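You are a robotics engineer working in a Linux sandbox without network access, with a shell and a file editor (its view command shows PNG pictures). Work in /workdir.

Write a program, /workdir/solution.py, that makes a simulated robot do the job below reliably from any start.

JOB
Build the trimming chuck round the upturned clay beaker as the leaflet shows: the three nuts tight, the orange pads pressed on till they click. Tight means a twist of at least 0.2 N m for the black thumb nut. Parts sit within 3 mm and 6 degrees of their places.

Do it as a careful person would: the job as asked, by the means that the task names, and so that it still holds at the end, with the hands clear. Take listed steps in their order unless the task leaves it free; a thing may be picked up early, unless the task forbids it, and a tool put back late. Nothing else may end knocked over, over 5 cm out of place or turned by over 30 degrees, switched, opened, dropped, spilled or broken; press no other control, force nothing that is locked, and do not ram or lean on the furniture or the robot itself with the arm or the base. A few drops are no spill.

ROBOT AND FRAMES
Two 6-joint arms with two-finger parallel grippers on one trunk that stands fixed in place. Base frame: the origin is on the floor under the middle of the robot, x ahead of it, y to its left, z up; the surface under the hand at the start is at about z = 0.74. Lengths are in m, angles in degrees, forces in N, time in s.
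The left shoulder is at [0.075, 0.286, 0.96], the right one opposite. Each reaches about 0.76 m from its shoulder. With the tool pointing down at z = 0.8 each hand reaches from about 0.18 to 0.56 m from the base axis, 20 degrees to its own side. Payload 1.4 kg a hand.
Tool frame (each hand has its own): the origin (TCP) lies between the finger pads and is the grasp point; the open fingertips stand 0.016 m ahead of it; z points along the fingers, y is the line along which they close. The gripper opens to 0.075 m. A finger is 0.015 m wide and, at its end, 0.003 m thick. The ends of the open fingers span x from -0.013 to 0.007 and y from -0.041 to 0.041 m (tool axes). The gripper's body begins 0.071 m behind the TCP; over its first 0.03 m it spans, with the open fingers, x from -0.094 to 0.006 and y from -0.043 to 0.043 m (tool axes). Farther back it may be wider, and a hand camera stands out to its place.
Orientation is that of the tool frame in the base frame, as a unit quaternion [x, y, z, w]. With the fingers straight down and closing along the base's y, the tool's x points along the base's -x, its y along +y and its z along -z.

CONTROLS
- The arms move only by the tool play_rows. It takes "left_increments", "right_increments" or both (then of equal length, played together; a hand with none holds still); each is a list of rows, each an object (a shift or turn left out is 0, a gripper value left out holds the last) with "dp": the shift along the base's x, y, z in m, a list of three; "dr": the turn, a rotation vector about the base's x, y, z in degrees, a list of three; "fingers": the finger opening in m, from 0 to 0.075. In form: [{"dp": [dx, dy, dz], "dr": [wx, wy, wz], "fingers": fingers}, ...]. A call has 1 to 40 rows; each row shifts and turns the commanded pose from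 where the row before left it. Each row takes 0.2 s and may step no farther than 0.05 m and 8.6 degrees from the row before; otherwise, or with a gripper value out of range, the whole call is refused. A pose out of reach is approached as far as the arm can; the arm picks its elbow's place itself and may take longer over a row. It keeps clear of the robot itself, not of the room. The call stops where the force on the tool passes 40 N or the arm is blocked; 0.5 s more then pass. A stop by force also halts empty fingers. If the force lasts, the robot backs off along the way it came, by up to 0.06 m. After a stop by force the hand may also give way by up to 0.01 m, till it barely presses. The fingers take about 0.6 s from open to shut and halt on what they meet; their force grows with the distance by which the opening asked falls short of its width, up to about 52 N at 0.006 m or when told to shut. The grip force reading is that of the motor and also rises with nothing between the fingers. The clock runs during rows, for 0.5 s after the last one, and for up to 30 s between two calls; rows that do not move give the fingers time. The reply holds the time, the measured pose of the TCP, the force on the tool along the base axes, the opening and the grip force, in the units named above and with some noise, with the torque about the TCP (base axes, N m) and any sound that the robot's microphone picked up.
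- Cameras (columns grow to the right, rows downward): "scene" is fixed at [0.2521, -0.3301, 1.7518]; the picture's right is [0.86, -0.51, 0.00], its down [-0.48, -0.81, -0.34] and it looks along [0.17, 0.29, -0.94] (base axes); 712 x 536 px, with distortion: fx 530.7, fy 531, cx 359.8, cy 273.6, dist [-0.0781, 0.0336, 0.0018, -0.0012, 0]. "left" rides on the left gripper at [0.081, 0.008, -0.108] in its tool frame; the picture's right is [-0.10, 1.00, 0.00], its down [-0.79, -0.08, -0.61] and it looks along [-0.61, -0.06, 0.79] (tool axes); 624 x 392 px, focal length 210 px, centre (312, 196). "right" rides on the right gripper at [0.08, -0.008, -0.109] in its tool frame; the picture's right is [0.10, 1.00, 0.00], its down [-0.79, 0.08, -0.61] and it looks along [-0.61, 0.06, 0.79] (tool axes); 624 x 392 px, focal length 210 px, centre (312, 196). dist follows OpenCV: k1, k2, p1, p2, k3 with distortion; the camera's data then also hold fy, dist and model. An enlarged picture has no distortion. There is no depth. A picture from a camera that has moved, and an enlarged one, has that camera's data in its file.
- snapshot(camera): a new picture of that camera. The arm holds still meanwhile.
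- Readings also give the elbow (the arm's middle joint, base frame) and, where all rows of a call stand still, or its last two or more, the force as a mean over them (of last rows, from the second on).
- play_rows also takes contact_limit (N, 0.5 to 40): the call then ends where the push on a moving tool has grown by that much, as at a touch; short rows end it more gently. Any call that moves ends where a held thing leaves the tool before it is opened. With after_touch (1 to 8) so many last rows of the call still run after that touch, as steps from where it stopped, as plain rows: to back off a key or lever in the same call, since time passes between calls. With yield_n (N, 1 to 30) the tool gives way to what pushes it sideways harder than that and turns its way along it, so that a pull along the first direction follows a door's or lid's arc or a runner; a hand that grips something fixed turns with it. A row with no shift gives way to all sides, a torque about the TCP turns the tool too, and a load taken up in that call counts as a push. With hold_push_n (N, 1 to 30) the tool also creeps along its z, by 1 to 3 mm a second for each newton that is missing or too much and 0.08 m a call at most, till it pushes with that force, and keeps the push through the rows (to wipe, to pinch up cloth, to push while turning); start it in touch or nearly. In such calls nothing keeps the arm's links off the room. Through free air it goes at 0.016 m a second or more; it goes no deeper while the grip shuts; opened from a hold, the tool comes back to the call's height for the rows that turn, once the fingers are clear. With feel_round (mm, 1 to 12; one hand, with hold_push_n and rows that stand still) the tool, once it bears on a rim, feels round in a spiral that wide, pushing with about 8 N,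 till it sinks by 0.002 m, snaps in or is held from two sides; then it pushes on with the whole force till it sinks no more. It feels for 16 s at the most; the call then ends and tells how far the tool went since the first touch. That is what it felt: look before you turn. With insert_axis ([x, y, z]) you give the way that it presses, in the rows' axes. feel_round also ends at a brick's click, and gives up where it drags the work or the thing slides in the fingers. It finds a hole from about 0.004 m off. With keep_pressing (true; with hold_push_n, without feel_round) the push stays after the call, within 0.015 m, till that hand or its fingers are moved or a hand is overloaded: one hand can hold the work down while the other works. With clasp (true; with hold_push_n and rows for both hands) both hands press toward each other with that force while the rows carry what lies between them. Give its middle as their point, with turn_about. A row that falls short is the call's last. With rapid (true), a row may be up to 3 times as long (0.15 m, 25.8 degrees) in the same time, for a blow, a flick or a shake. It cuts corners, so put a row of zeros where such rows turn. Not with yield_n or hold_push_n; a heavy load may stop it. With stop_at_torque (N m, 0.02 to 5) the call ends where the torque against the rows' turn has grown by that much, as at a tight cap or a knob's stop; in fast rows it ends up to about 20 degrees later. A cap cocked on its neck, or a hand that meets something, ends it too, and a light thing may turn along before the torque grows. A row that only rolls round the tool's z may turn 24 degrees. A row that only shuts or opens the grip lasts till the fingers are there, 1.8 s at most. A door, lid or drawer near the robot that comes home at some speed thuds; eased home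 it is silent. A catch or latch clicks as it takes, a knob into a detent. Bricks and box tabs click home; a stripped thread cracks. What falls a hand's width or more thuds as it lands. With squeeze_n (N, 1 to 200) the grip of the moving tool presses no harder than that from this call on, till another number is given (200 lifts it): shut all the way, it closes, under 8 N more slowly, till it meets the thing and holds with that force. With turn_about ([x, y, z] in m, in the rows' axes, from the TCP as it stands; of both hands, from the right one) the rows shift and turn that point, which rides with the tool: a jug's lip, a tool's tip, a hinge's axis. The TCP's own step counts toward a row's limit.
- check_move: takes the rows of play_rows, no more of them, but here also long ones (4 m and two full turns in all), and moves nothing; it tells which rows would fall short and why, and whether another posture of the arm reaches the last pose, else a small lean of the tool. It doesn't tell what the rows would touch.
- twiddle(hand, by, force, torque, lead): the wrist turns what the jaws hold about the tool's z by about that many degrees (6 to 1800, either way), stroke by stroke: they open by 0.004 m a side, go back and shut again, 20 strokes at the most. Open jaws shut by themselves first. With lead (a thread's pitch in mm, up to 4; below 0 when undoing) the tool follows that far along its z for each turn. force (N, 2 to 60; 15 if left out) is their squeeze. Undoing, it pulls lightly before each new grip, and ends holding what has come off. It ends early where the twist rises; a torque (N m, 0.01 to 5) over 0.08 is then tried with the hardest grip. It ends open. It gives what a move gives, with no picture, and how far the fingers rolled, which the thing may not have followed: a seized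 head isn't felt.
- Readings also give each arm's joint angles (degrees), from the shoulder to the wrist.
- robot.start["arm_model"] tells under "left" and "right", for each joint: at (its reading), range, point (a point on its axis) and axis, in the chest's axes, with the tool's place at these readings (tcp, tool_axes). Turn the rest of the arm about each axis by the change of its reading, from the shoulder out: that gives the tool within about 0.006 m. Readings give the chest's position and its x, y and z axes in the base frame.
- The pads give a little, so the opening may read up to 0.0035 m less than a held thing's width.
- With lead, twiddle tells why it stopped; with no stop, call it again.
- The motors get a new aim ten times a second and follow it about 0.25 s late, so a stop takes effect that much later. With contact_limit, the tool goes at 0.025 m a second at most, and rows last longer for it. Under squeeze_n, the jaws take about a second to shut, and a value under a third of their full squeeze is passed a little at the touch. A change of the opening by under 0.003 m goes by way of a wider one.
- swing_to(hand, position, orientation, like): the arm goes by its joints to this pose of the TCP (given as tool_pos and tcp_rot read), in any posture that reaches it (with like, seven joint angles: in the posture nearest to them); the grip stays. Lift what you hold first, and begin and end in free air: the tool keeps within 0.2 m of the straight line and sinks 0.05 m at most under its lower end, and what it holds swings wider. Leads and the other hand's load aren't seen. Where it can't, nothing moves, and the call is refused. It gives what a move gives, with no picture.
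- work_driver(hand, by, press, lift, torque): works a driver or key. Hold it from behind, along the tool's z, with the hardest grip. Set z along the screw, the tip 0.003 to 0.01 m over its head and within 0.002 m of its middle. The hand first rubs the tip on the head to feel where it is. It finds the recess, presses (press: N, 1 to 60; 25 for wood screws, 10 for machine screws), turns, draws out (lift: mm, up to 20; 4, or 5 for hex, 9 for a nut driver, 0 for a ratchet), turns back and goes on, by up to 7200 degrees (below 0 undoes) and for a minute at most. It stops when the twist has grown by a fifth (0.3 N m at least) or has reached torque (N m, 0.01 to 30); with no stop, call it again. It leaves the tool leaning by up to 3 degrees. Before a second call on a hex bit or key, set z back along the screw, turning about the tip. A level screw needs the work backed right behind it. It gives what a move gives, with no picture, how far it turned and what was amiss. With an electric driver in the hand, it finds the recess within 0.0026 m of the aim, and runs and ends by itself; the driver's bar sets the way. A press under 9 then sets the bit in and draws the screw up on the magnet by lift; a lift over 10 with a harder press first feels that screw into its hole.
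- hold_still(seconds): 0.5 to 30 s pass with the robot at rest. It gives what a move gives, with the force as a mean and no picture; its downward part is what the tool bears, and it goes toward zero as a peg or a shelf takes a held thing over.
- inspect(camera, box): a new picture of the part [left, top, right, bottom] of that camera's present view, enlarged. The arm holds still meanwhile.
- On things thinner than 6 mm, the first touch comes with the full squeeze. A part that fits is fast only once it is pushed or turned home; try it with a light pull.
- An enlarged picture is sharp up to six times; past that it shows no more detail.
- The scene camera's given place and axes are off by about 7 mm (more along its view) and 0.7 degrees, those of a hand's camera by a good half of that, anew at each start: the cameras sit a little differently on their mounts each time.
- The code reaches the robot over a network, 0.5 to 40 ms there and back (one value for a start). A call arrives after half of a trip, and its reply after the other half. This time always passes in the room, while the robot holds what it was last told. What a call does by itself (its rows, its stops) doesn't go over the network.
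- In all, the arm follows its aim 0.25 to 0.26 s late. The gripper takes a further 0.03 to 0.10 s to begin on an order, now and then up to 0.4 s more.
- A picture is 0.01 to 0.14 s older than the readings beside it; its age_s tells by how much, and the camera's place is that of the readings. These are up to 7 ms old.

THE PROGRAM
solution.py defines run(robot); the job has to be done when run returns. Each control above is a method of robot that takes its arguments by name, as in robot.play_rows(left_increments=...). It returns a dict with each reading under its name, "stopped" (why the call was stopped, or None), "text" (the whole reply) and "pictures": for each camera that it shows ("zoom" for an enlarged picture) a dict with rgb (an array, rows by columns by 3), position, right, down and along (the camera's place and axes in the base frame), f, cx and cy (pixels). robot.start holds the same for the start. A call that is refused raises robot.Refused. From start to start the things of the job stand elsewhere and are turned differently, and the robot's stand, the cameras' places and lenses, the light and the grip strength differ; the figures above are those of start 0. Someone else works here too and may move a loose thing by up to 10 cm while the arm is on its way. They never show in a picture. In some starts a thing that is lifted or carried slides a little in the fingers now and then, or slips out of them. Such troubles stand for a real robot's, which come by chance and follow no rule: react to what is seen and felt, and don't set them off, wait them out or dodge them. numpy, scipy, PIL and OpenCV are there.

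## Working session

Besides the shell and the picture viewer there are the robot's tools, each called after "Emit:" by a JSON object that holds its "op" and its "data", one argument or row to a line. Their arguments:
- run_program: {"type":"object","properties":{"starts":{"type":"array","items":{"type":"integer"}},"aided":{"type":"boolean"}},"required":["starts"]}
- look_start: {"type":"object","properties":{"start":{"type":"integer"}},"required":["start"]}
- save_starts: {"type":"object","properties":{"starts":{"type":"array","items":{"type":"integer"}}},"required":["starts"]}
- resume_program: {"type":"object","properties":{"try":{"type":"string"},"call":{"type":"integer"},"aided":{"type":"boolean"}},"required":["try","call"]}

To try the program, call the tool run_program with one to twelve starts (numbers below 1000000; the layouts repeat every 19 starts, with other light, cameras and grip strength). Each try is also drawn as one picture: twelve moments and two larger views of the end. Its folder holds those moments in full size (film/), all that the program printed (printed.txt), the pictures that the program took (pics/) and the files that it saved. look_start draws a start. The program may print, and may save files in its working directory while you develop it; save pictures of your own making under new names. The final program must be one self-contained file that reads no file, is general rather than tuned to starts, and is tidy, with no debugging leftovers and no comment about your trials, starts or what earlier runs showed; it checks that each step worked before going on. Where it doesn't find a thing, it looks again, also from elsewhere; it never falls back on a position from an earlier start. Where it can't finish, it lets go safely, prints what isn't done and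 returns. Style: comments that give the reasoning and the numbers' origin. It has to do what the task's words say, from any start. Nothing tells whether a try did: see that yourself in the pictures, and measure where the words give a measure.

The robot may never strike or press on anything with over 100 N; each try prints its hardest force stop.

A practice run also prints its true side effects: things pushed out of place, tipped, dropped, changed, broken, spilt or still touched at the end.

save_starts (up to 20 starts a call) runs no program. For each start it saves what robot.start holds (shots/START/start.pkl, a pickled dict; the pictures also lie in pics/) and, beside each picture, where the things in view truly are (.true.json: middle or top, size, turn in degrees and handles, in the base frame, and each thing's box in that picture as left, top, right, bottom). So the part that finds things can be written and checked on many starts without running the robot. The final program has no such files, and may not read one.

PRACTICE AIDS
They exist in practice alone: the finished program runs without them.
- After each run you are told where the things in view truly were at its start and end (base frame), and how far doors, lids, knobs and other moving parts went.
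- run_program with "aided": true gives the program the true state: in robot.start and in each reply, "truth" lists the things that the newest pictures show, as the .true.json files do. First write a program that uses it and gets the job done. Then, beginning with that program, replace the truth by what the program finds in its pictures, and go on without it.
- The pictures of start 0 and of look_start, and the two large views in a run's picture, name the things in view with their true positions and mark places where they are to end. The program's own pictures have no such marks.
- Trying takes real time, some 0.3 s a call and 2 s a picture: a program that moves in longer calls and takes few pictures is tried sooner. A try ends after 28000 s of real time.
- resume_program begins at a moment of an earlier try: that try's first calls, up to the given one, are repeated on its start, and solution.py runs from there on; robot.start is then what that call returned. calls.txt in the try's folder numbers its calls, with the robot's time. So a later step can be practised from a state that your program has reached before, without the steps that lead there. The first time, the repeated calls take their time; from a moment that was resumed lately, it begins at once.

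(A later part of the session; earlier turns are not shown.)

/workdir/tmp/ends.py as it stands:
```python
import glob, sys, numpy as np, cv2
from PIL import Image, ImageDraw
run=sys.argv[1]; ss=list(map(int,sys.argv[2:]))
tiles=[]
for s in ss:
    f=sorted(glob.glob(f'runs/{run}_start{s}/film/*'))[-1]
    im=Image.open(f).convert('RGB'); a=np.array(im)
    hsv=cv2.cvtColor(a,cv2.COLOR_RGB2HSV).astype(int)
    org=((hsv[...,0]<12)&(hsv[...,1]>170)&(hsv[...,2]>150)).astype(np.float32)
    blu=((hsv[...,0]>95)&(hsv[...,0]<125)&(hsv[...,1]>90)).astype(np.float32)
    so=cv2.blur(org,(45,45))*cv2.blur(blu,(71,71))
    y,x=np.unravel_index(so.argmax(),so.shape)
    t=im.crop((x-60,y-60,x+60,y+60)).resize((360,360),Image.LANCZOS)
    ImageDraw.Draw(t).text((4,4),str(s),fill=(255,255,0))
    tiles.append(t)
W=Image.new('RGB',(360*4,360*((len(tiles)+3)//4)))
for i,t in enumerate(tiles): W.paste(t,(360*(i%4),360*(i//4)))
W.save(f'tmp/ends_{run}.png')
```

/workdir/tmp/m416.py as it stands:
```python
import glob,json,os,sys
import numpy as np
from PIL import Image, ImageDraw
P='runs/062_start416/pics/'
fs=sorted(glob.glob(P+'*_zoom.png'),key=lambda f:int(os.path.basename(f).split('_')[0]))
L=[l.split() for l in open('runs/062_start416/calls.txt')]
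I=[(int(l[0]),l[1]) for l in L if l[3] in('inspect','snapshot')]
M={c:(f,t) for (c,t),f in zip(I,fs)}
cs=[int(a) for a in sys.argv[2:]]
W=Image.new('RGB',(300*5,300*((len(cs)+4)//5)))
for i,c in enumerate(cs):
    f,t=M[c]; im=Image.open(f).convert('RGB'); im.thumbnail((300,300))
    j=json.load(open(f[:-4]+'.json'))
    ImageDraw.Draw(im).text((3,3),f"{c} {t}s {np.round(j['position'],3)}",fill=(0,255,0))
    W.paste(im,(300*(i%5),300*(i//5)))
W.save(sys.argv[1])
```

Emit:
{"op": "run_program", "data": {
  "starts": [424,430,431,432,433,434,435,436,437,454],
  "aided": false
}}

```text
start 424: the program ran to its end; ended at 1907 s after 1171 calls; force stops 0; side effects: none; picture: runs/065_start424/film.png
truly, at the start (base frame, m): chuck plate middle [0.583, -0.164, 0.77], turned 4.0 degrees; centre pin middle [0.541, -0.351, 0.763], turned -8.0 degrees; centring cone middle [0.407, -0.184, 0.752], turned 14.0 degrees; leather-hard beaker middle [0.398, -0.418, 0.792], turned 105.0 degrees; trimming spinner middle [0.504, -0.586, 0.749], turned -58.0 degrees; chuck slider middle [0.352, 0.117, 0.751], turned 89.0 degrees; chuck rod middle [0.304, -0.243, 0.781], turned -104.0 degrees; chuck slider middle [0.572, 0.113, 0.751], turned 116.0 degrees; chuck rod middle [0.294, -0.285, 0.781], turned -104.0 degrees; chuck slider middle [0.285, -0.067, 0.751], turned -4.0 degrees; chuck rod middle [0.284, -0.328, 0.781], turned -104.0 degrees; black thumb nut middle [0.329, 0.038, 0.747], turned -129.0 degrees; chuck pad middle [0.644, 0.021, 0.749], turned 1.0 degrees; black thumb nut middle [0.4, -0.093, 0.747], turned -85.0 degrees; chuck pad middle [0.677, 0.168, 0.749], turned 174.0 degrees; black thumb nut middle [0.556, 0.031, 0.747], turned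 -27.0 degrees
truly, at the end (base frame, m): chuck plate middle [0.582, -0.164, 0.77], turned 4.0 degrees; centre pin middle [0.582, -0.164, 0.785], turned 12.0 degrees; centring cone middle [0.582, -0.164, 0.788], turned 45.0 degrees; leather-hard beaker middle [0.583, -0.164, 0.828], turned 139.0 degrees; trimming spinner middle [0.584, -0.164, 0.89], turned -13.0 degrees; chuck slider middle [0.648, -0.196, 0.787], turned -26.0 degrees; chuck rod middle [0.628, -0.186, 0.816], turned -93.0 degrees; chuck slider middle [0.578, -0.091, 0.787], turned 94.0 degrees; chuck rod middle [0.579, -0.113, 0.816], turned -151.0 degrees; chuck slider middle [0.521, -0.205, 0.787], turned -146.0 degrees; chuck rod middle [0.541, -0.192, 0.816], turned -18.0 degrees; black thumb nut middle [0.665, -0.205, 0.795], turned 140.0 degrees; chuck pad middle [0.579, -0.113, 0.848], turned -40.0 degrees; black thumb nut middle [0.576, -0.072, 0.795], turned -137.0 degrees; chuck pad middle [0.541, -0.192, 0.848], turned 124.0 degrees; black thumb nut middle [0.506, -0.215, 0.795], turned -89.0 degrees
The chuck is built: the nuts are tight and the pads have clicked.

start 430: the program ran to its end; ended at 2050 s after 1275 calls; force stops 0; side effects: none; picture: runs/065_start430/film.png
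truly, at the start (base frame, m): chuck plate middle [0.593, -0.106, 0.77], turned -94.0 degrees; centre pin middle [0.756, -0.365, 0.763], turned 96.0 degrees; centring cone middle [0.643, -0.313, 0.752], turned -16.0 degrees; leather-hard beaker middle [0.417, -0.452, 0.792], turned -7.0 degrees; trimming spinner middle [0.642, -0.476, 0.749], turned 17.0 degrees; chuck slider middle [0.685, 0.236, 0.751], turned -179.0 degrees; chuck rod middle [0.384, -0.248, 0.781], turned -124.0 degrees; chuck slider middle [0.324, 0.023, 0.751], turned 74.0 degrees; chuck rod middle [0.359, -0.284, 0.781], turned -124.0 degrees; chuck slider middle [0.352, 0.183, 0.751], turned 112.0 degrees; chuck rod middle [0.335, -0.321, 0.781], turned -124.0 degrees; black thumb nut middle [0.555, -0.297, 0.747], turned -134.0 degrees; chuck pad middle [0.432, 0.054, 0.749], turned 123.0 degrees; black thumb nut middle [0.427, -0.039, 0.747], turned 103.0 degrees; chuck pad middle [0.627, 0.072, 0.749], turned -81.0 degrees; black thumb nut middle [0.368, 0.257, 0.747], turned 0.0 degrees
truly, at the end (base frame, m): chuck plate middle [0.592, -0.106, 0.77], turned -94.0 degrees; leather-hard beaker middle [0.593, -0.105, 0.828], turned 38.0 degrees; trimming spinner middle [0.593, -0.105, 0.89], turned 53.0 degrees; chuck slider middle [0.552, -0.165, 0.787], turned -124.0 degrees; chuck rod middle [0.643, -0.109, 0.816], turned -14.0 degrees; chuck slider middle [0.665, -0.111, 0.787], turned -4.0 degrees; chuck rod middle [0.57, -0.061, 0.816], turned -114.0 degrees; chuck slider middle [0.56, -0.04, 0.787], turned 115.0 degrees; chuck rod middle [0.565, -0.147, 0.816], turned -24.0 degrees; black thumb nut middle [0.552, -0.023, 0.795], turned -177.0 degrees; chuck pad middle [0.643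, -0.109, 0.848], turned 71.0 degrees; black thumb nut middle [0.684, -0.112, 0.795], turned 65.0 degrees; chuck pad middle [0.565, -0.147, 0.848], turned -56.0 degrees; black thumb nut middle [0.541, -0.182, 0.795], turned -99.0 degrees; chuck pad middle [0.57, -0.061, 0.848], turned 125.0 degrees; rod block middle [0.372, -0.266, 0.752], turned -124.0 degrees
The chuck is built: the nuts are tight and the pads have clicked.

start 431: the program ran to its end; ended at 2027 s after 1249 calls; force stops 0; side effects: none; picture: runs/065_start431/film.png
truly, at the start (base frame, m): chuck plate middle [0.572, -0.12, 0.77], turned -89.0 degrees; centre pin middle [0.52, -0.34, 0.763], turned 6.0 degrees; centring cone middle [0.324, -0.16, 0.752], turned 128.0 degrees; leather-hard beaker middle [0.716, -0.382, 0.792], turned -78.0 degrees; trimming spinner middle [0.362, -0.434, 0.749], turned 81.0 degrees; chuck slider middle [0.269, 0.072, 0.751], turned -86.0 degrees; chuck rod middle [0.475, -0.318, 0.781], turned -90.0 degrees; chuck slider middle [0.648, 0.177, 0.751], turned 53.0 degrees; chuck rod middle [0.475, -0.362, 0.781], turned -90.0 degrees; chuck slider middle [0.411, 0.154, 0.751], turned 137.0 degrees; chuck rod middle [0.475, -0.406, 0.781], turned -90.0 degrees; black thumb nut middle [0.388, 0.062, 0.747], turned -99.0 degrees; chuck pad middle [0.362, -0.06, 0.749], turned 39.0 degrees; black thumb nut middle [0.444, 0.031, 0.747], turned 83.0 degrees; chuck pad middle [0.669, 0.058, 0.749], turned -148.0 degrees; black thumb nut middle [0.563, 0.148, 0.747], turned 105.0 degrees
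truly, at the end (base frame, m): chuck plate middle [0.572, -0.12, 0.77], turned -89.0 degrees; centre pin middle [0.572, -0.12, 0.785], turned 25.0 degrees; centring cone middle [0.573, -0.12, 0.788], turned 143.0 degrees; leather-hard beaker middle [0.573, -0.12, 0.828], turned -54.0 degrees; trimming spinner middle [0.573, -0.119, 0.89], turned 126.0 degrees; chuck slider middle [0.534, -0.057, 0.787], turned 121.0 degrees; chuck slider middle [0.537, -0.183, 0.787], turned -118.0 degrees; chuck rod middle [0.546, -0.077, 0.816], turned -55.0 degrees; chuck slider middle [0.645, -0.118, 0.787], turned 1.0 degrees; chuck rod middle [0.548, -0.163, 0.816], turned -25.0 degrees; black thumb nut middle [0.664, -0.118, 0.795], turned 166.0 degrees; chuck pad middle [0.623, -0.118, 0.848], turned 4.0 degrees; black thumb nut middle [0.524, -0.041, 0.795], turned 29.0 degrees; chuck pad middle [0.548, -0.163, 0.848], turned -153.0 degrees; black thumb nut middle [0.528, -0.2, 0.795], turned 24.0 degrees; chuck pad middle [0.546, -0.077, 0.848], turned -115.0 degrees
The chuck is built: the nuts are tight and the pads have clicked.

start 432: the program ran to its end; ended at 1859 s after 1124 calls; force stops 0; side effects: none; picture: runs/065_start432/film.png
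truly, at the start (base frame, m): chuck plate middle [0.536, -0.113, 0.77], turned -91.0 degrees; centre pin middle [0.583, -0.259, 0.763], turned -143.0 degrees; centring cone middle [0.52, -0.307, 0.752], turned -90.0 degrees; leather-hard beaker middle [0.538, -0.414, 0.792], turned 78.0 degrees; trimming spinner middle [0.651, -0.277, 0.749], turned 141.0 degrees; chuck slider middle [0.488, 0.155, 0.751], turned -178.0 degrees; chuck rod middle [0.372, -0.25, 0.781], turned -89.0 degrees; chuck slider middle [0.416, 0.034, 0.751], turned -1.0 degrees; chuck rod middle [0.373, -0.294, 0.781], turned -89.0 degrees; chuck slider middle [0.278, 0.073, 0.751], turned -170.0 degrees; chuck rod middle [0.374, -0.338, 0.781], turned -89.0 degrees; black thumb nut middle [0.358, -0.071, 0.747], turned -64.0 degrees; chuck pad middle [0.71, 0.151, 0.749], turned 109.0 degrees; black thumb nut middle [0.673, 0.039, 0.747], turned -155.0 degrees; chuck pad middle [0.489, 0.071, 0.749], turned -105.0 degrees; black thumb nut middle [0.341, 0.161, 0.747], turned -114.0 degrees
truly, at the end (base frame, m): chuck plate middle [0.535, -0.112, 0.77], turned -91.0 degrees; centre pin middle [0.535, -0.113, 0.785], turned -128.0 degrees; centring cone middle [0.535, -0.113, 0.788], turned -50.0 degrees; leather-hard beaker middle [0.535, -0.113, 0.828], turned 114.0 degrees; trimming spinner middle [0.536, -0.112, 0.89], turned 161.0 degrees; chuck slider middle [0.497, -0.175, 0.787], turned -121.0 degrees; chuck slider middle [0.609, -0.114, 0.787], turned -2.0 degrees; chuck rod middle [0.511, -0.068, 0.816], turned -59.0 degrees; chuck slider middle [0.5, -0.048, 0.787], turned 118.0 degrees; chuck rod middle [0.509, -0.155, 0.816], turned -29.0 degrees; black thumb nut middle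 [0.491, -0.032, 0.795], turned -66.0 degrees; chuck pad middle [0.509, -0.155, 0.848], turned 84.0 degrees; black thumb nut middle [0.488, -0.191, 0.795], turned 118.0 degrees; chuck pad middle [0.586, -0.114, 0.848], turned -146.0 degrees; black thumb nut middle [0.627, -0.115, 0.795], turned 147.0 degrees; chuck pad middle [0.511, -0.068, 0.848], turned -44.0 degrees
The chuck is built: the nuts are tight and the pads have clicked.

start 433: the program ran to its end; ended at 2019 s after 1218 calls; force stops 0; side effects: none; picture: runs/065_start433/film.png
truly, at the start (base frame, m): chuck plate middle [0.513, -0.115, 0.77], turned -90.0 degrees; centre pin middle [0.62, -0.441, 0.763], turned -91.0 degrees; centring cone middle [0.553, -0.391, 0.752], turned 126.0 degrees; leather-hard beaker middle [0.283, -0.204, 0.792], turned -113.0 degrees; trimming spinner middle [0.517, -0.301, 0.749], turned 47.0 degrees; chuck slider middle [0.538, 0.213, 0.751], turned 161.0 degrees; chuck rod middle [0.431, -0.306, 0.781], turned -89.0 degrees; chuck slider middle [0.569, 0.119, 0.751], turned 37.0 degrees; chuck rod middle [0.432, -0.35, 0.781], turned -89.0 degrees; chuck slider middle [0.324, 0.154, 0.751], turned -45.0 degrees; chuck rod middle [0.433, -0.394, 0.781], turned -89.0 degrees; black thumb nut middle [0.304, -0.022, 0.747], turned 35.0 degrees; chuck pad middle [0.319, -0.112, 0.749], turned 64.0 degrees; black thumb nut middle [0.421, 0.049, 0.747], turned -151.0 degrees; chuck pad middle [0.666, -0.016, 0.749], turned -59.0 degrees; black thumb nut middle [0.756, 0.166, 0.747], turned 17.0 degrees
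truly, at the end (base frame, m): chuck plate middle [0.513, -0.115, 0.77], turned -90.0 degrees; centre pin middle [0.513, -0.115, 0.785], turned -56.0 degrees; centring cone middle [0.513, -0.116, 0.788], turned 141.0 degrees; leather-hard beaker middle [0.513, -0.116, 0.828], turned 169.0 degrees; trimming spinner middle [0.513, -0.116, 0.89], turned 67.0 degrees; chuck slider middle [0.477, -0.053, 0.787], turned 119.0 degrees; chuck rod middle [0.564, -0.115, 0.816], turned -79.0 degrees; chuck slider middle [0.586, -0.116, 0.787], turned 0.0 degrees; chuck rod middle [0.488, -0.158, 0.816], turned -25.0 degrees; chuck slider middle [0.476, -0.178, 0.787], turned -121.0 degrees; chuck rod middle [0.488, -0.073, 0.816], turned -45.0 degrees; black thumb nut middle [0.467, -0.035, 0.795], turned -22.0 degrees; chuck pad middle [0.564, -0.115, 0.848], turned 34.0 degrees; black thumb nut middle [0.605, -0.116, 0.795], turned 132.0 degrees; chuck pad middle [0.488, -0.158, 0.848], turned -65.0 degrees; black thumb nut middle [0.466, -0.195, 0.795], turned -62.0 degrees
The chuck is built: the nuts are tight and the pads have clicked.

start 434: the program ran to its end; ended at 1795 s after 1124 calls; force stops 0; side effects: none; picture: runs/065_start434/film.png
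truly, at the start (base frame, m): chuck plate middle [0.585, -0.265, 0.77], turned 88.0 degrees; centre pin middle [0.442, -0.193, 0.763], turned -85.0 degrees; centring cone middle [0.323, -0.542, 0.752], turned 165.0 degrees; leather-hard beaker middle [0.567, -0.494, 0.792], turned 92.0 degrees; trimming spinner middle [0.325, -0.444, 0.749], turned 172.0 degrees; chuck slider middle [0.517, 0.017, 0.751], turned -107.0 degrees; chuck rod middle [0.425, -0.418, 0.781], turned -90.0 degrees; chuck slider middle [0.45, -0.075, 0.751], turned 130.0 degrees; chuck rod middle [0.425, -0.462, 0.781], turned -90.0 degrees; chuck slider middle [0.234, -0.024, 0.751], turned -30.0 degrees; chuck rod middle [0.425, -0.506, 0.781], turned -90.0 degrees; black thumb nut middle [0.365, -0.28, 0.747], turned -106.0 degrees; chuck pad middle [0.637, 0.057, 0.749], turned -95.0 degrees; black thumb nut middle [0.371, 0.151, 0.747], turned 145.0 degrees; chuck pad middle [0.346, -0.142, 0.749], turned -140.0 degrees; black thumb nut middle [0.443, 0.008, 0.747], turned 91.0 degrees
truly, at the end (base frame, m): chuck plate middle [0.585, -0.265, 0.77], turned 88.0 degrees; centre pin middle [0.585, -0.265, 0.785], turned -96.0 degrees; centring cone middle [0.586, -0.265, 0.788], turned -146.0 degrees; leather-hard beaker middle [0.587, -0.265, 0.828], turned 123.0 degrees; trimming spinner middle [0.586, -0.264, 0.89], turned -138.0 degrees; chuck slider middle [0.62, -0.329, 0.787], turned -62.0 degrees; chuck rod middle [0.611, -0.221, 0.816], turned -102.0 degrees; chuck slider middle [0.623, -0.202, 0.787], turned 58.0 degrees; chuck rod middle [0.61, -0.309, 0.816], turned -29.0 degrees; chuck slider middle [0.512, -0.262, 0.787], turned 178.0 degrees; chuck rod middle [0.535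, -0.263, 0.816], turned -60.0 degrees; black thumb nut middle [0.493, -0.262, 0.795], turned -132.0 degrees; chuck pad middle [0.535, -0.263, 0.848], turned -125.0 degrees; black thumb nut middle [0.628, -0.345, 0.795], turned 37.0 degrees; chuck pad middle [0.611, -0.221, 0.848], turned -120.0 degrees; black thumb nut middle [0.633, -0.186, 0.795], turned 19.0 degrees
The chuck is built: the nuts are tight and the pads have clicked.

start 435: the program ran to its end; ended at 2111 s after 1372 calls; force stops 1, the hardest at 40 N; side effects: none; picture: runs/065_start435/film.png
truly, at the start (base frame, m): chuck plate middle [0.624, -0.154, 0.77], turned 90.0 degrees; centre pin middle [0.423, -0.143, 0.763], turned -115.0 degrees; centring cone middle [0.482, -0.49, 0.752], turned 44.0 degrees; leather-hard beaker middle [0.306, -0.252, 0.792], turned 59.0 degrees; trimming spinner middle [0.699, -0.332, 0.749], turned -21.0 degrees; chuck slider middle [0.371, 0.202, 0.751], turned 143.0 degrees; chuck rod middle [0.475, -0.263, 0.781], turned -89.0 degrees; chuck slider middle [0.691, 0.018, 0.751], turned -73.0 degrees; chuck rod middle [0.475, -0.307, 0.781], turned -89.0 degrees; chuck slider middle [0.42, 0.01, 0.751], turned -90.0 degrees; chuck rod middle [0.476, -0.351, 0.781], turned -89.0 degrees; black thumb nut middle [0.586, 0.179, 0.747], turned 152.0 degrees; chuck pad middle [0.619, 0.099, 0.749], turned 59.0 degrees; black thumb nut middle [0.271, 0.013, 0.747], turned -12.0 degrees; chuck pad middle [0.616, 0.011, 0.749], turned -150.0 degrees; black thumb nut middle [0.541, 0.075, 0.747], turned -44.0 degrees
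truly, at the end (base frame, m): chuck plate middle [0.624, -0.153, 0.77], turned 90.0 degrees; centre pin middle [0.624, -0.153, 0.785], turned -111.0 degrees; leather-hard beaker middle [0.624, -0.154, 0.828], turned 18.0 degrees; trimming spinner middle [0.625, -0.154, 0.89], turned 0.0 degrees; chuck slider middle [0.661, -0.09, 0.787], turned 59.0 degrees; chuck rod middle [0.65, -0.197, 0.816], turned -61.0 degrees; chuck slider middle [0.551, -0.153, 0.787], turned 179.0 degrees; chuck rod middle [0.65, -0.109, 0.816], turned -107.0 degrees; chuck slider middle [0.661, -0.217, 0.787], turned -60.0 degrees; chuck rod middle [0.574, -0.153, 0.816], turned -83.0 degrees; black thumb nut middle [0.532, -0.153, 0.795], turned 52.0 degrees; chuck pad middle [0.65, -0.197, 0.848], turned 68.0 degrees; black thumb nut middle [0.67, -0.233, 0.795], turned -140.0 degrees; chuck pad middle [0.574, -0.153, 0.848], turned -175.0 degrees; black thumb nut middle [0.671, -0.074, 0.795], turned -125.0 degrees; chuck pad middle [0.65, -0.109, 0.848], turned 163.0 degrees
The chuck is built: the nuts are tight and the pads have clicked.

start 436: the program ran to its end; ended at 2060 s after 1356 calls; force stops 0; side effects: none; picture: runs/065_start436/film.png
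truly, at the start (base frame, m): chuck plate middle [0.575, -0.121, 0.77], turned -87.0 degrees; centre pin middle [0.295, -0.28, 0.763], turned -166.0 degrees; centring cone middle [0.746, -0.375, 0.752], turned -86.0 degrees; leather-hard beaker middle [0.494, -0.51, 0.792], turned -37.0 degrees; trimming spinner middle [0.74, -0.047, 0.749], turned 124.0 degrees; chuck slider middle [0.408, 0.252, 0.751], turned 87.0 degrees; chuck rod middle [0.469, -0.335, 0.781], turned -88.0 degrees; chuck slider middle [0.342, 0.073, 0.751], turned 53.0 degrees; chuck rod middle [0.471, -0.379, 0.781], turned -88.0 degrees; chuck slider middle [0.407, -0.175, 0.751], turned -169.0 degrees; chuck rod middle [0.473, -0.423, 0.781], turned -88.0 degrees; black thumb nut middle [0.595, 0.205, 0.747], turned -11.0 degrees; chuck pad middle [0.513, 0.098, 0.749], turned -159.0 degrees; black thumb nut middle [0.356, 0.171, 0.747], turned -62.0 degrees; chuck pad middle [0.627, 0.1, 0.749], turned -44.0 degrees; black thumb nut middle [0.582, 0.031, 0.747], turned -19.0 degrees
truly, at the end (base frame, m): chuck plate middle [0.575, -0.121, 0.77], turned -88.0 degrees; centring cone middle [0.575, -0.121, 0.788], turned -20.0 degrees; leather-hard beaker middle [0.576, -0.121, 0.828], turned 9.0 degrees; trimming spinner middle [0.576, -0.121, 0.89], turned 110.0 degrees; chuck slider middle [0.541, -0.186, 0.787], turned -119.0 degrees; chuck rod middle [0.626, -0.119, 0.816], turned -73.0 degrees; chuck slider middle [0.649, -0.118, 0.787], turned 2.0 degrees; chuck rod middle [0.549, -0.078, 0.816], turned -53.0 degrees; chuck slider middle [0.536, -0.059, 0.787], turned 122.0 degrees; chuck rod middle [0.552, -0.166, 0.816], turned -19.0 degrees; black thumb nut middle [0.526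, -0.043, 0.795], turned -91.0 degrees; chuck pad middle [0.549, -0.078, 0.848], turned 175.0 degrees; black thumb nut middle [0.667, -0.117, 0.795], turned -144.0 degrees; chuck pad middle [0.552, -0.166, 0.848], turned -24.0 degrees; black thumb nut middle [0.533, -0.202, 0.795], turned -43.0 degrees; chuck pad middle [0.626, -0.119, 0.848], turned -123.0 degrees
The chuck is built: the nuts are tight and the pads have clicked.

start 437: the program ran to its end; ended at 2516 s after 2219 calls; force stops 0; side effects: none; picture: runs/065_start437/film.png
truly, at the start (base frame, m): chuck plate middle [0.513, -0.115, 0.77], turned -90.0 degrees; centre pin middle [0.598, -0.263, 0.763], turned 0.0 degrees; centring cone middle [0.519, -0.387, 0.752], turned 78.0 degrees; leather-hard beaker middle [0.29, -0.29, 0.792], turned 79.0 degrees; trimming spinner middle [0.656, -0.302, 0.749], turned 128.0 degrees; chuck slider middle [0.682, -0.15, 0.751], turned -37.0 degrees; chuck rod middle [0.421, -0.349, 0.781], turned -86.0 degrees; chuck slider middle [0.544, 0.112, 0.751], turned -133.0 degrees; chuck rod middle [0.424, -0.393, 0.781], turned -86.0 degrees; chuck slider middle [0.379, 0.211, 0.751], turned 5.0 degrees; chuck rod middle [0.427, -0.437, 0.781], turned -86.0 degrees; black thumb nut middle [0.467, 0.051, 0.747], turned 68.0 degrees; chuck pad middle [0.562, 0.186, 0.749], turned -111.0 degrees; black thumb nut middle [0.645, 0.127, 0.747], turned -64.0 degrees; chuck pad middle [0.276, -0.056, 0.749], turned -100.0 degrees; black thumb nut middle [0.367, -0.05, 0.747], turned 24.0 degrees
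truly, at the end (base frame, m): chuck plate middle [0.513, -0.115, 0.77], turned -90.0 degrees; centre pin middle [0.598, -0.263, 0.763], turned 0.0 degrees; centring cone middle [0.519, -0.387, 0.752], turned 78.0 degrees; leather-hard beaker middle [0.29, -0.29, 0.792], turned 79.0 degrees; trimming spinner middle [0.656, -0.302, 0.749], turned 128.0 degrees; chuck slider middle [0.477, -0.052, 0.787], turned 120.0 degrees; chuck rod middle [0.421, -0.349, 0.781], turned -86.0 degrees; chuck slider middle [0.586, -0.115, 0.787], turned 0.0 degrees; chuck rod middle [0.424, -0.393, 0.781], turned -86.0 degrees; chuck slider middle [0.328, 0.058, 0.748], turned 54.0 degrees; chuck rod middle [0.427, -0.437, 0.781], turned -86.0 degrees; black thumb nut middle [0.467, 0.051, 0.747], turned 68.0 degrees; chuck pad middle [0.562, 0.186, 0.749], turned -111.0 degrees; black thumb nut middle [0.645, 0.127, 0.747], turned -64.0 degrees; chuck pad middle [0.276, -0.056, 0.749], turned -100.0 degrees; black thumb nut middle [0.367, -0.05, 0.747], turned 24.0 degrees
Gave up at slider 3: no loose slider is to be seen. Not done: slider 3, nut 1, nut 2, nut 3, pin, cone, beaker, rod 1, rod 2, rod 3, pad 1, pad 2, pad 3, spinner.

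start 454: the program ran to its end; ended at 1945 s after 1235 calls; force stops 0; side effects: none; picture: runs/065_start454/film.png
truly, at the start (base frame, m): chuck plate middle [0.624, -0.154, 0.77], turned 90.0 degrees; centre pin middle [0.423, -0.143, 0.763], turned -115.0 degrees; centring cone middle [0.482, -0.49, 0.752], turned 44.0 degrees; leather-hard beaker middle [0.306, -0.252, 0.792], turned 59.0 degrees; trimming spinner middle [0.699, -0.332, 0.749], turned -21.0 degrees; chuck slider middle [0.371, 0.202, 0.751], turned 143.0 degrees; chuck rod middle [0.475, -0.263, 0.781], turned -89.0 degrees; chuck slider middle [0.691, 0.018, 0.751], turned -73.0 degrees; chuck rod middle [0.475, -0.307, 0.781], turned -89.0 degrees; chuck slider middle [0.42, 0.01, 0.751], turned -90.0 degrees; chuck rod middle [0.476, -0.351, 0.781], turned -89.0 degrees; black thumb nut middle [0.586, 0.179, 0.747], turned 152.0 degrees; chuck pad middle [0.619, 0.099, 0.749], turned 59.0 degrees; black thumb nut middle [0.271, 0.013, 0.747], turned -12.0 degrees; chuck pad middle [0.616, 0.011, 0.749], turned -150.0 degrees; black thumb nut middle [0.541, 0.075, 0.747], turned -44.0 degrees
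truly, at the end (base frame, m): chuck plate middle [0.624, -0.153, 0.77], turned 89.0 degrees; centre pin middle [0.624, -0.153, 0.785], turned -106.0 degrees; leather-hard beaker middle [0.623, -0.153, 0.828], turned 18.0 degrees; trimming spinner middle [0.625, -0.152, 0.89], turned -6.0 degrees; chuck slider middle [0.661, -0.09, 0.787], turned 59.0 degrees; chuck rod middle [0.574, -0.153, 0.816], turned -96.0 degrees; chuck slider middle [0.551, -0.153, 0.787], turned 179.0 degrees; chuck rod middle [0.649, -0.197, 0.816], turned -52.0 degrees; chuck slider middle [0.66, -0.217, 0.787], turned -61.0 degrees; chuck rod middle [0.65, -0.109, 0.816], turned -114.0 degrees; black thumb nut middle [0.532, -0.152, 0.795], turned 74.0 degrees; chuck pad middle [0.649, -0.197, 0.848], turned 64.0 degrees; black thumb nut middle [0.669, -0.233, 0.795], turned -130.0 degrees; chuck pad middle [0.574, -0.153, 0.848], turned -150.0 degrees; black thumb nut middle [0.671, -0.074, 0.795], turned -120.0 degrees; chuck pad middle [0.65, -0.109, 0.848], turned 126.0 degrees
The chuck is built: the nuts are tight and the pads have clicked.
```

View /workdir/runs/065_start437/film.png

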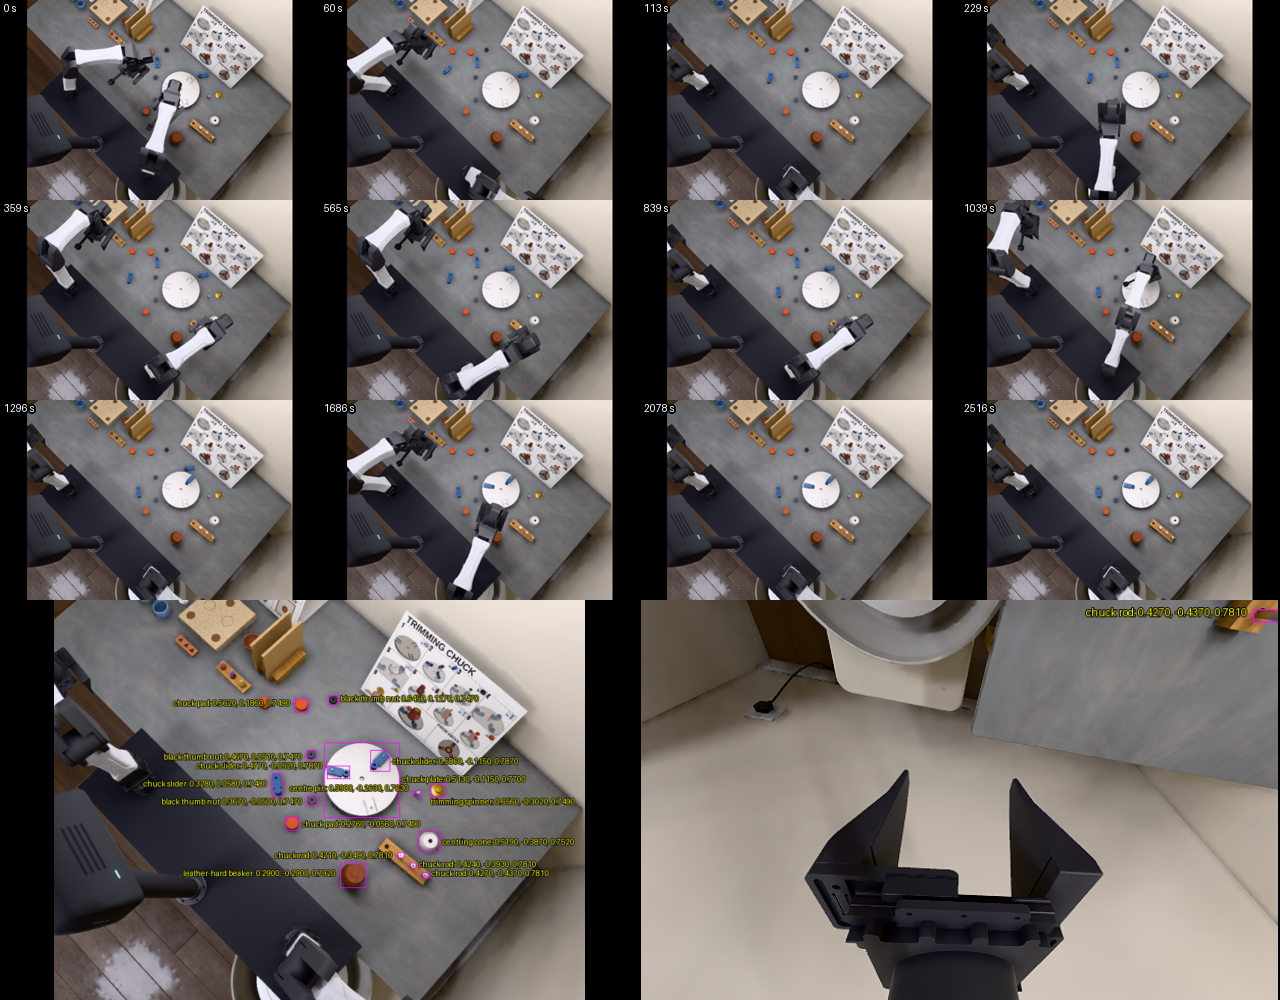

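```bash
cd /workdir; python tmp/ends.py 065 424 430 431 432 433 434 435 436 454; cmp solution.py tmp/solution_v5.py && cmp solution.py runs/065_start437/solution.py && echo same; grep -c -E "DEV|open\(|imwrite|pickle" solution.py; grep -n "print(" solution.py; python - <<'E'
L=[l.split() for l in open('runs/065_start437/calls.txt')]
out=[];prev=None
for l in L[:520]:
    k=l[3]
    if k==prev: out[-1][2]+=1; out[-1][3]=l[1]
    else: out.append([l[0],k,1,l[1]])
    prev=k
print(' '.join(f"{a}:{b[0]}x{c}@{float(d):.0f}" for a,b,c,d in out))
E
```

```text
same
0
2830:        print(f"Gave up at {trouble}. Not done: {', '.join(undone) if job.seats else 'everything'}.")
2832:        print("The chuck is built: the nuts are tight and the pads have clicked.")
1:px2@12 3:ix4@14 7:px2@20 9:ix33@25 42:px2@38 44:ix1@38 45:px1@40 46:ix3@40 49:px1@42 50:ix4@44 54:px1@49 55:ix2@50 57:px1@55 58:ix1@55 59:px1@60 60:ix1@60 61:px1@66 62:ix12@71 74:px2@85 76:ix1@85 77:px1@87 78:ix1@87 79:px1@88 80:ix1@88 81:px3@92 84:ix1@92 85:px8@116 93:ix24@118 117:px2@131 119:ix12@135 131:px1@140 132:ix4@140 136:px1@146 137:ix4@147 141:px1@152 142:ix10@154 152:px1@159 153:ix5@159 158:px1@164 159:ix4@165 163:px1@170 164:ix4@170 168:px2@181 170:ix2@182 172:px1@190 173:ix1@190 174:px2@201 176:ix1@201 177:px1@206 178:ix6@206 184:px1@210 185:ix6@211 191:px1@216 192:ix7@216 199:px1@221 200:ix8@222 208:px1@229 209:ix7@230 216:px1@238 217:ix7@238 224:px2@245 226:ix2@246 228:px1@253 229:ix1@253 230:px2@265 232:ix1@265 233:px1@269 234:ix16@274 250:px2@286 252:ix4@286 256:px6@305 262:ix25@307 287:px2@320 289:ix14@324 303:px1@329 304:ix5@329 309:px1@335 310:ix4@336 314:px1@341 315:ix12@343 327:px1@347 328:ix6@348 334:px1@353 335:ix5@353 340:px1@358 341:ix5@359 346:px2@370 348:ix2@370 350:px1@376 351:ix1@376 352:px2@388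 354:ix1@388 355:px1@392 356:ix6@393 362:px1@397 363:ix7@398 370:px1@402 371:ix7@403 378:px1@407 379:ix8@408 387:px1@416 388:ix7@417 395:px1@424 396:ix7@425 403:px2@432 405:ix2@432 407:px1@439 408:ix1@439 409:px2@450 411:ix1@450 412:px1@455 413:ix7@456 420:px1@460 421:ix7@460 428:px1@465 429:ix7@466 436:px1@470 437:ix8@471 445:px1@479 446:ix7@480 453:px1@487 454:ix20@492 474:px2@504 476:ix4@504 480:px6@521 486:ix24@524 510:px2@537 512:ix9@540
```

View /workdir/tmp/ends_065.png

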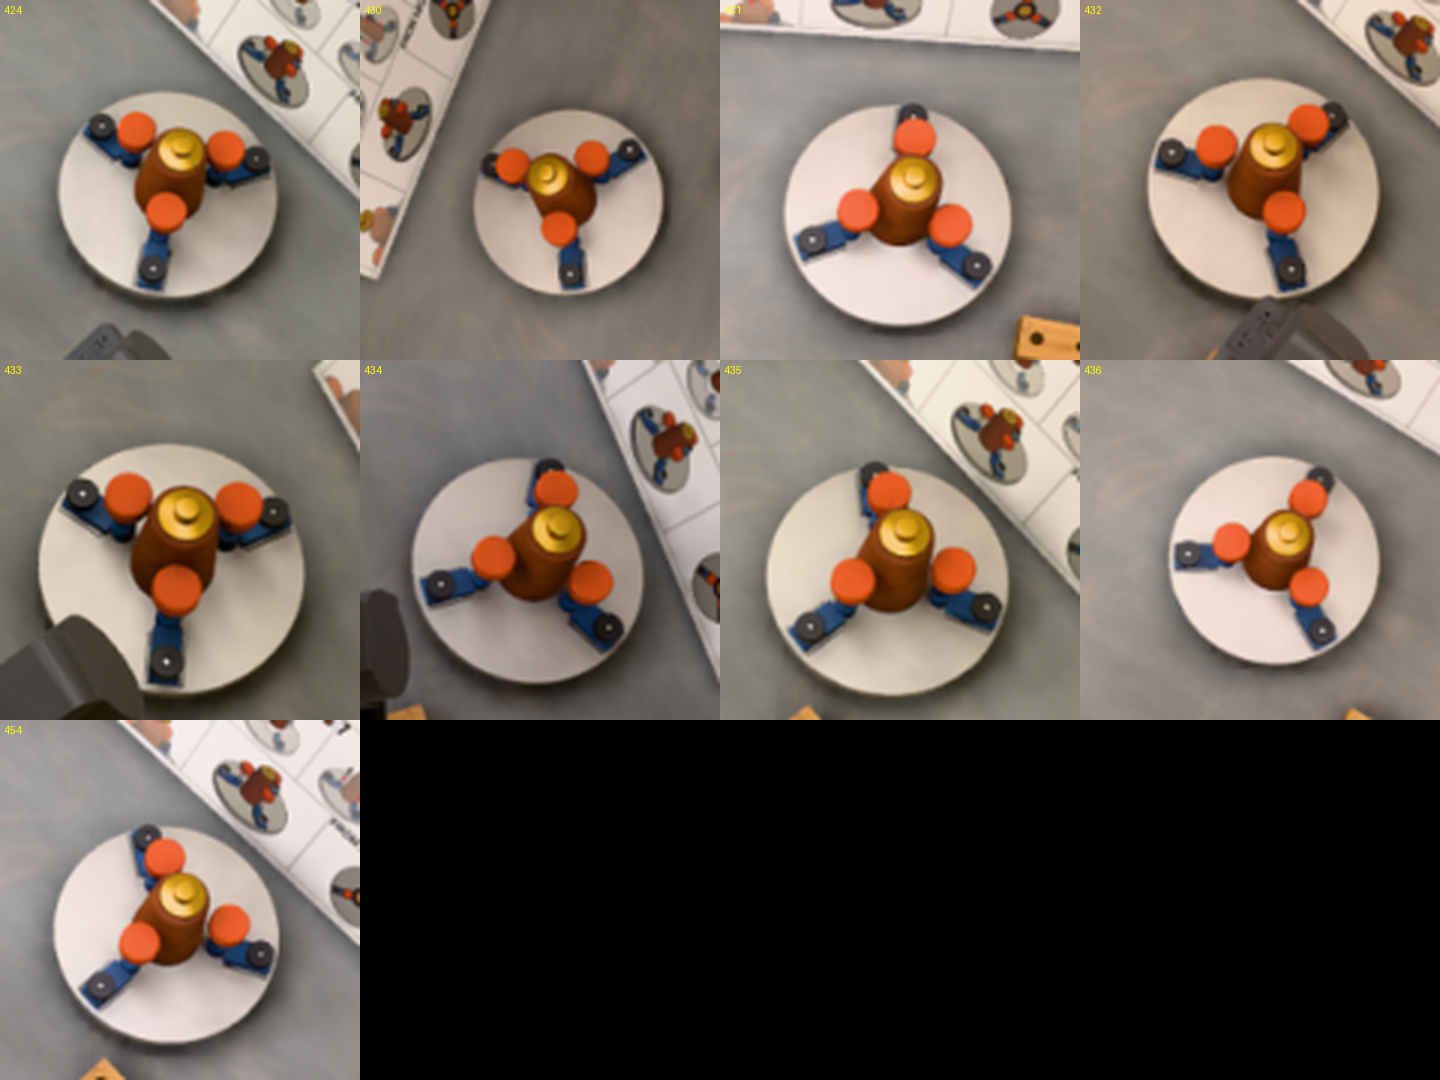

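```bash
cd /workdir; sed -e 's/062_start416/065_start437/g' tmp/m416.py > tmp/m437.py; python tmp/m437.py tmp/m437.png 76 78 80 84 93 170 171 173 225+0 2>/dev/null || python tmp/m437.py tmp/m437.png 76 78 80 84 93 170 171 173 226 227; sed -n '81,93p' runs/065_start437/calls.txt | tr '\n' ';'
```

```text
81 89.2 s play_rows;82 90.3 s play_rows;83 92.0 s play_rows;84 92.1 s inspect;85 94.2 s play_rows;86 95.1 s play_rows;87 96.1 s play_rows;88 97.5 s play_rows;89 100.5 s play_rows;90 104.5 s play_rows;91 113.1 s play_rows;92 115.6 s play_rows;93 115.6 s inspect;
```

View /workdir/tmp/m437.png

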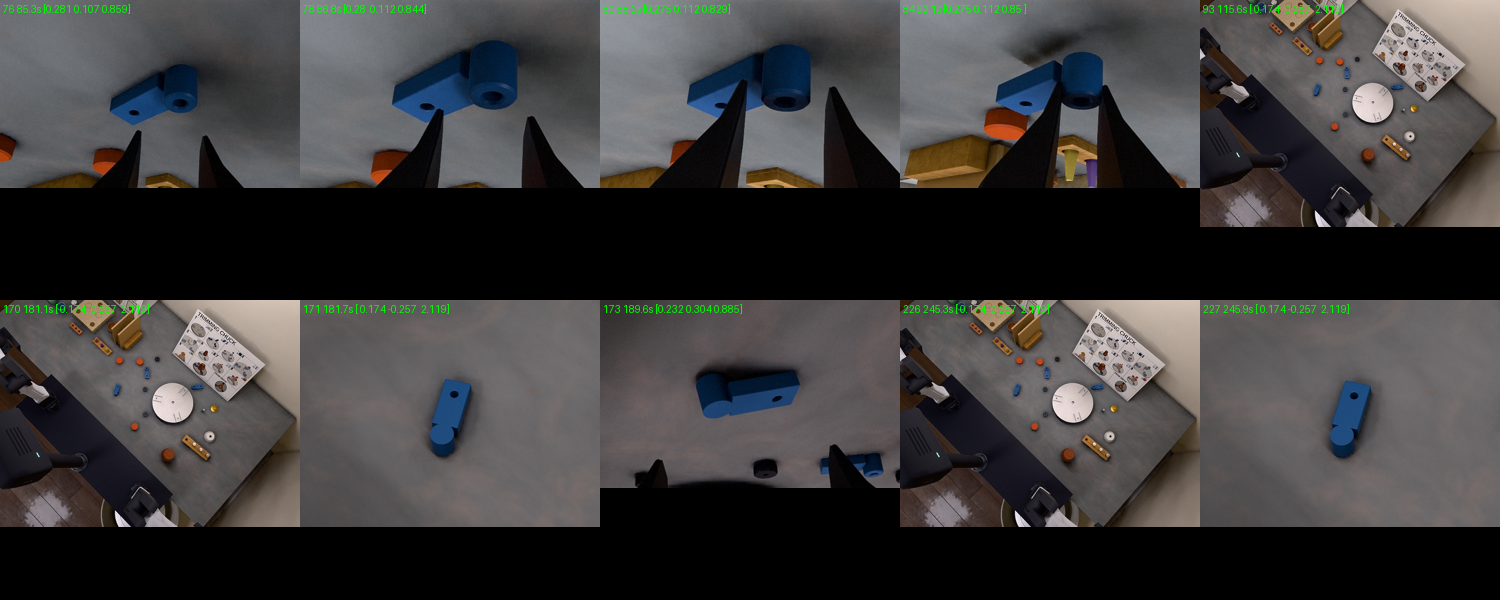

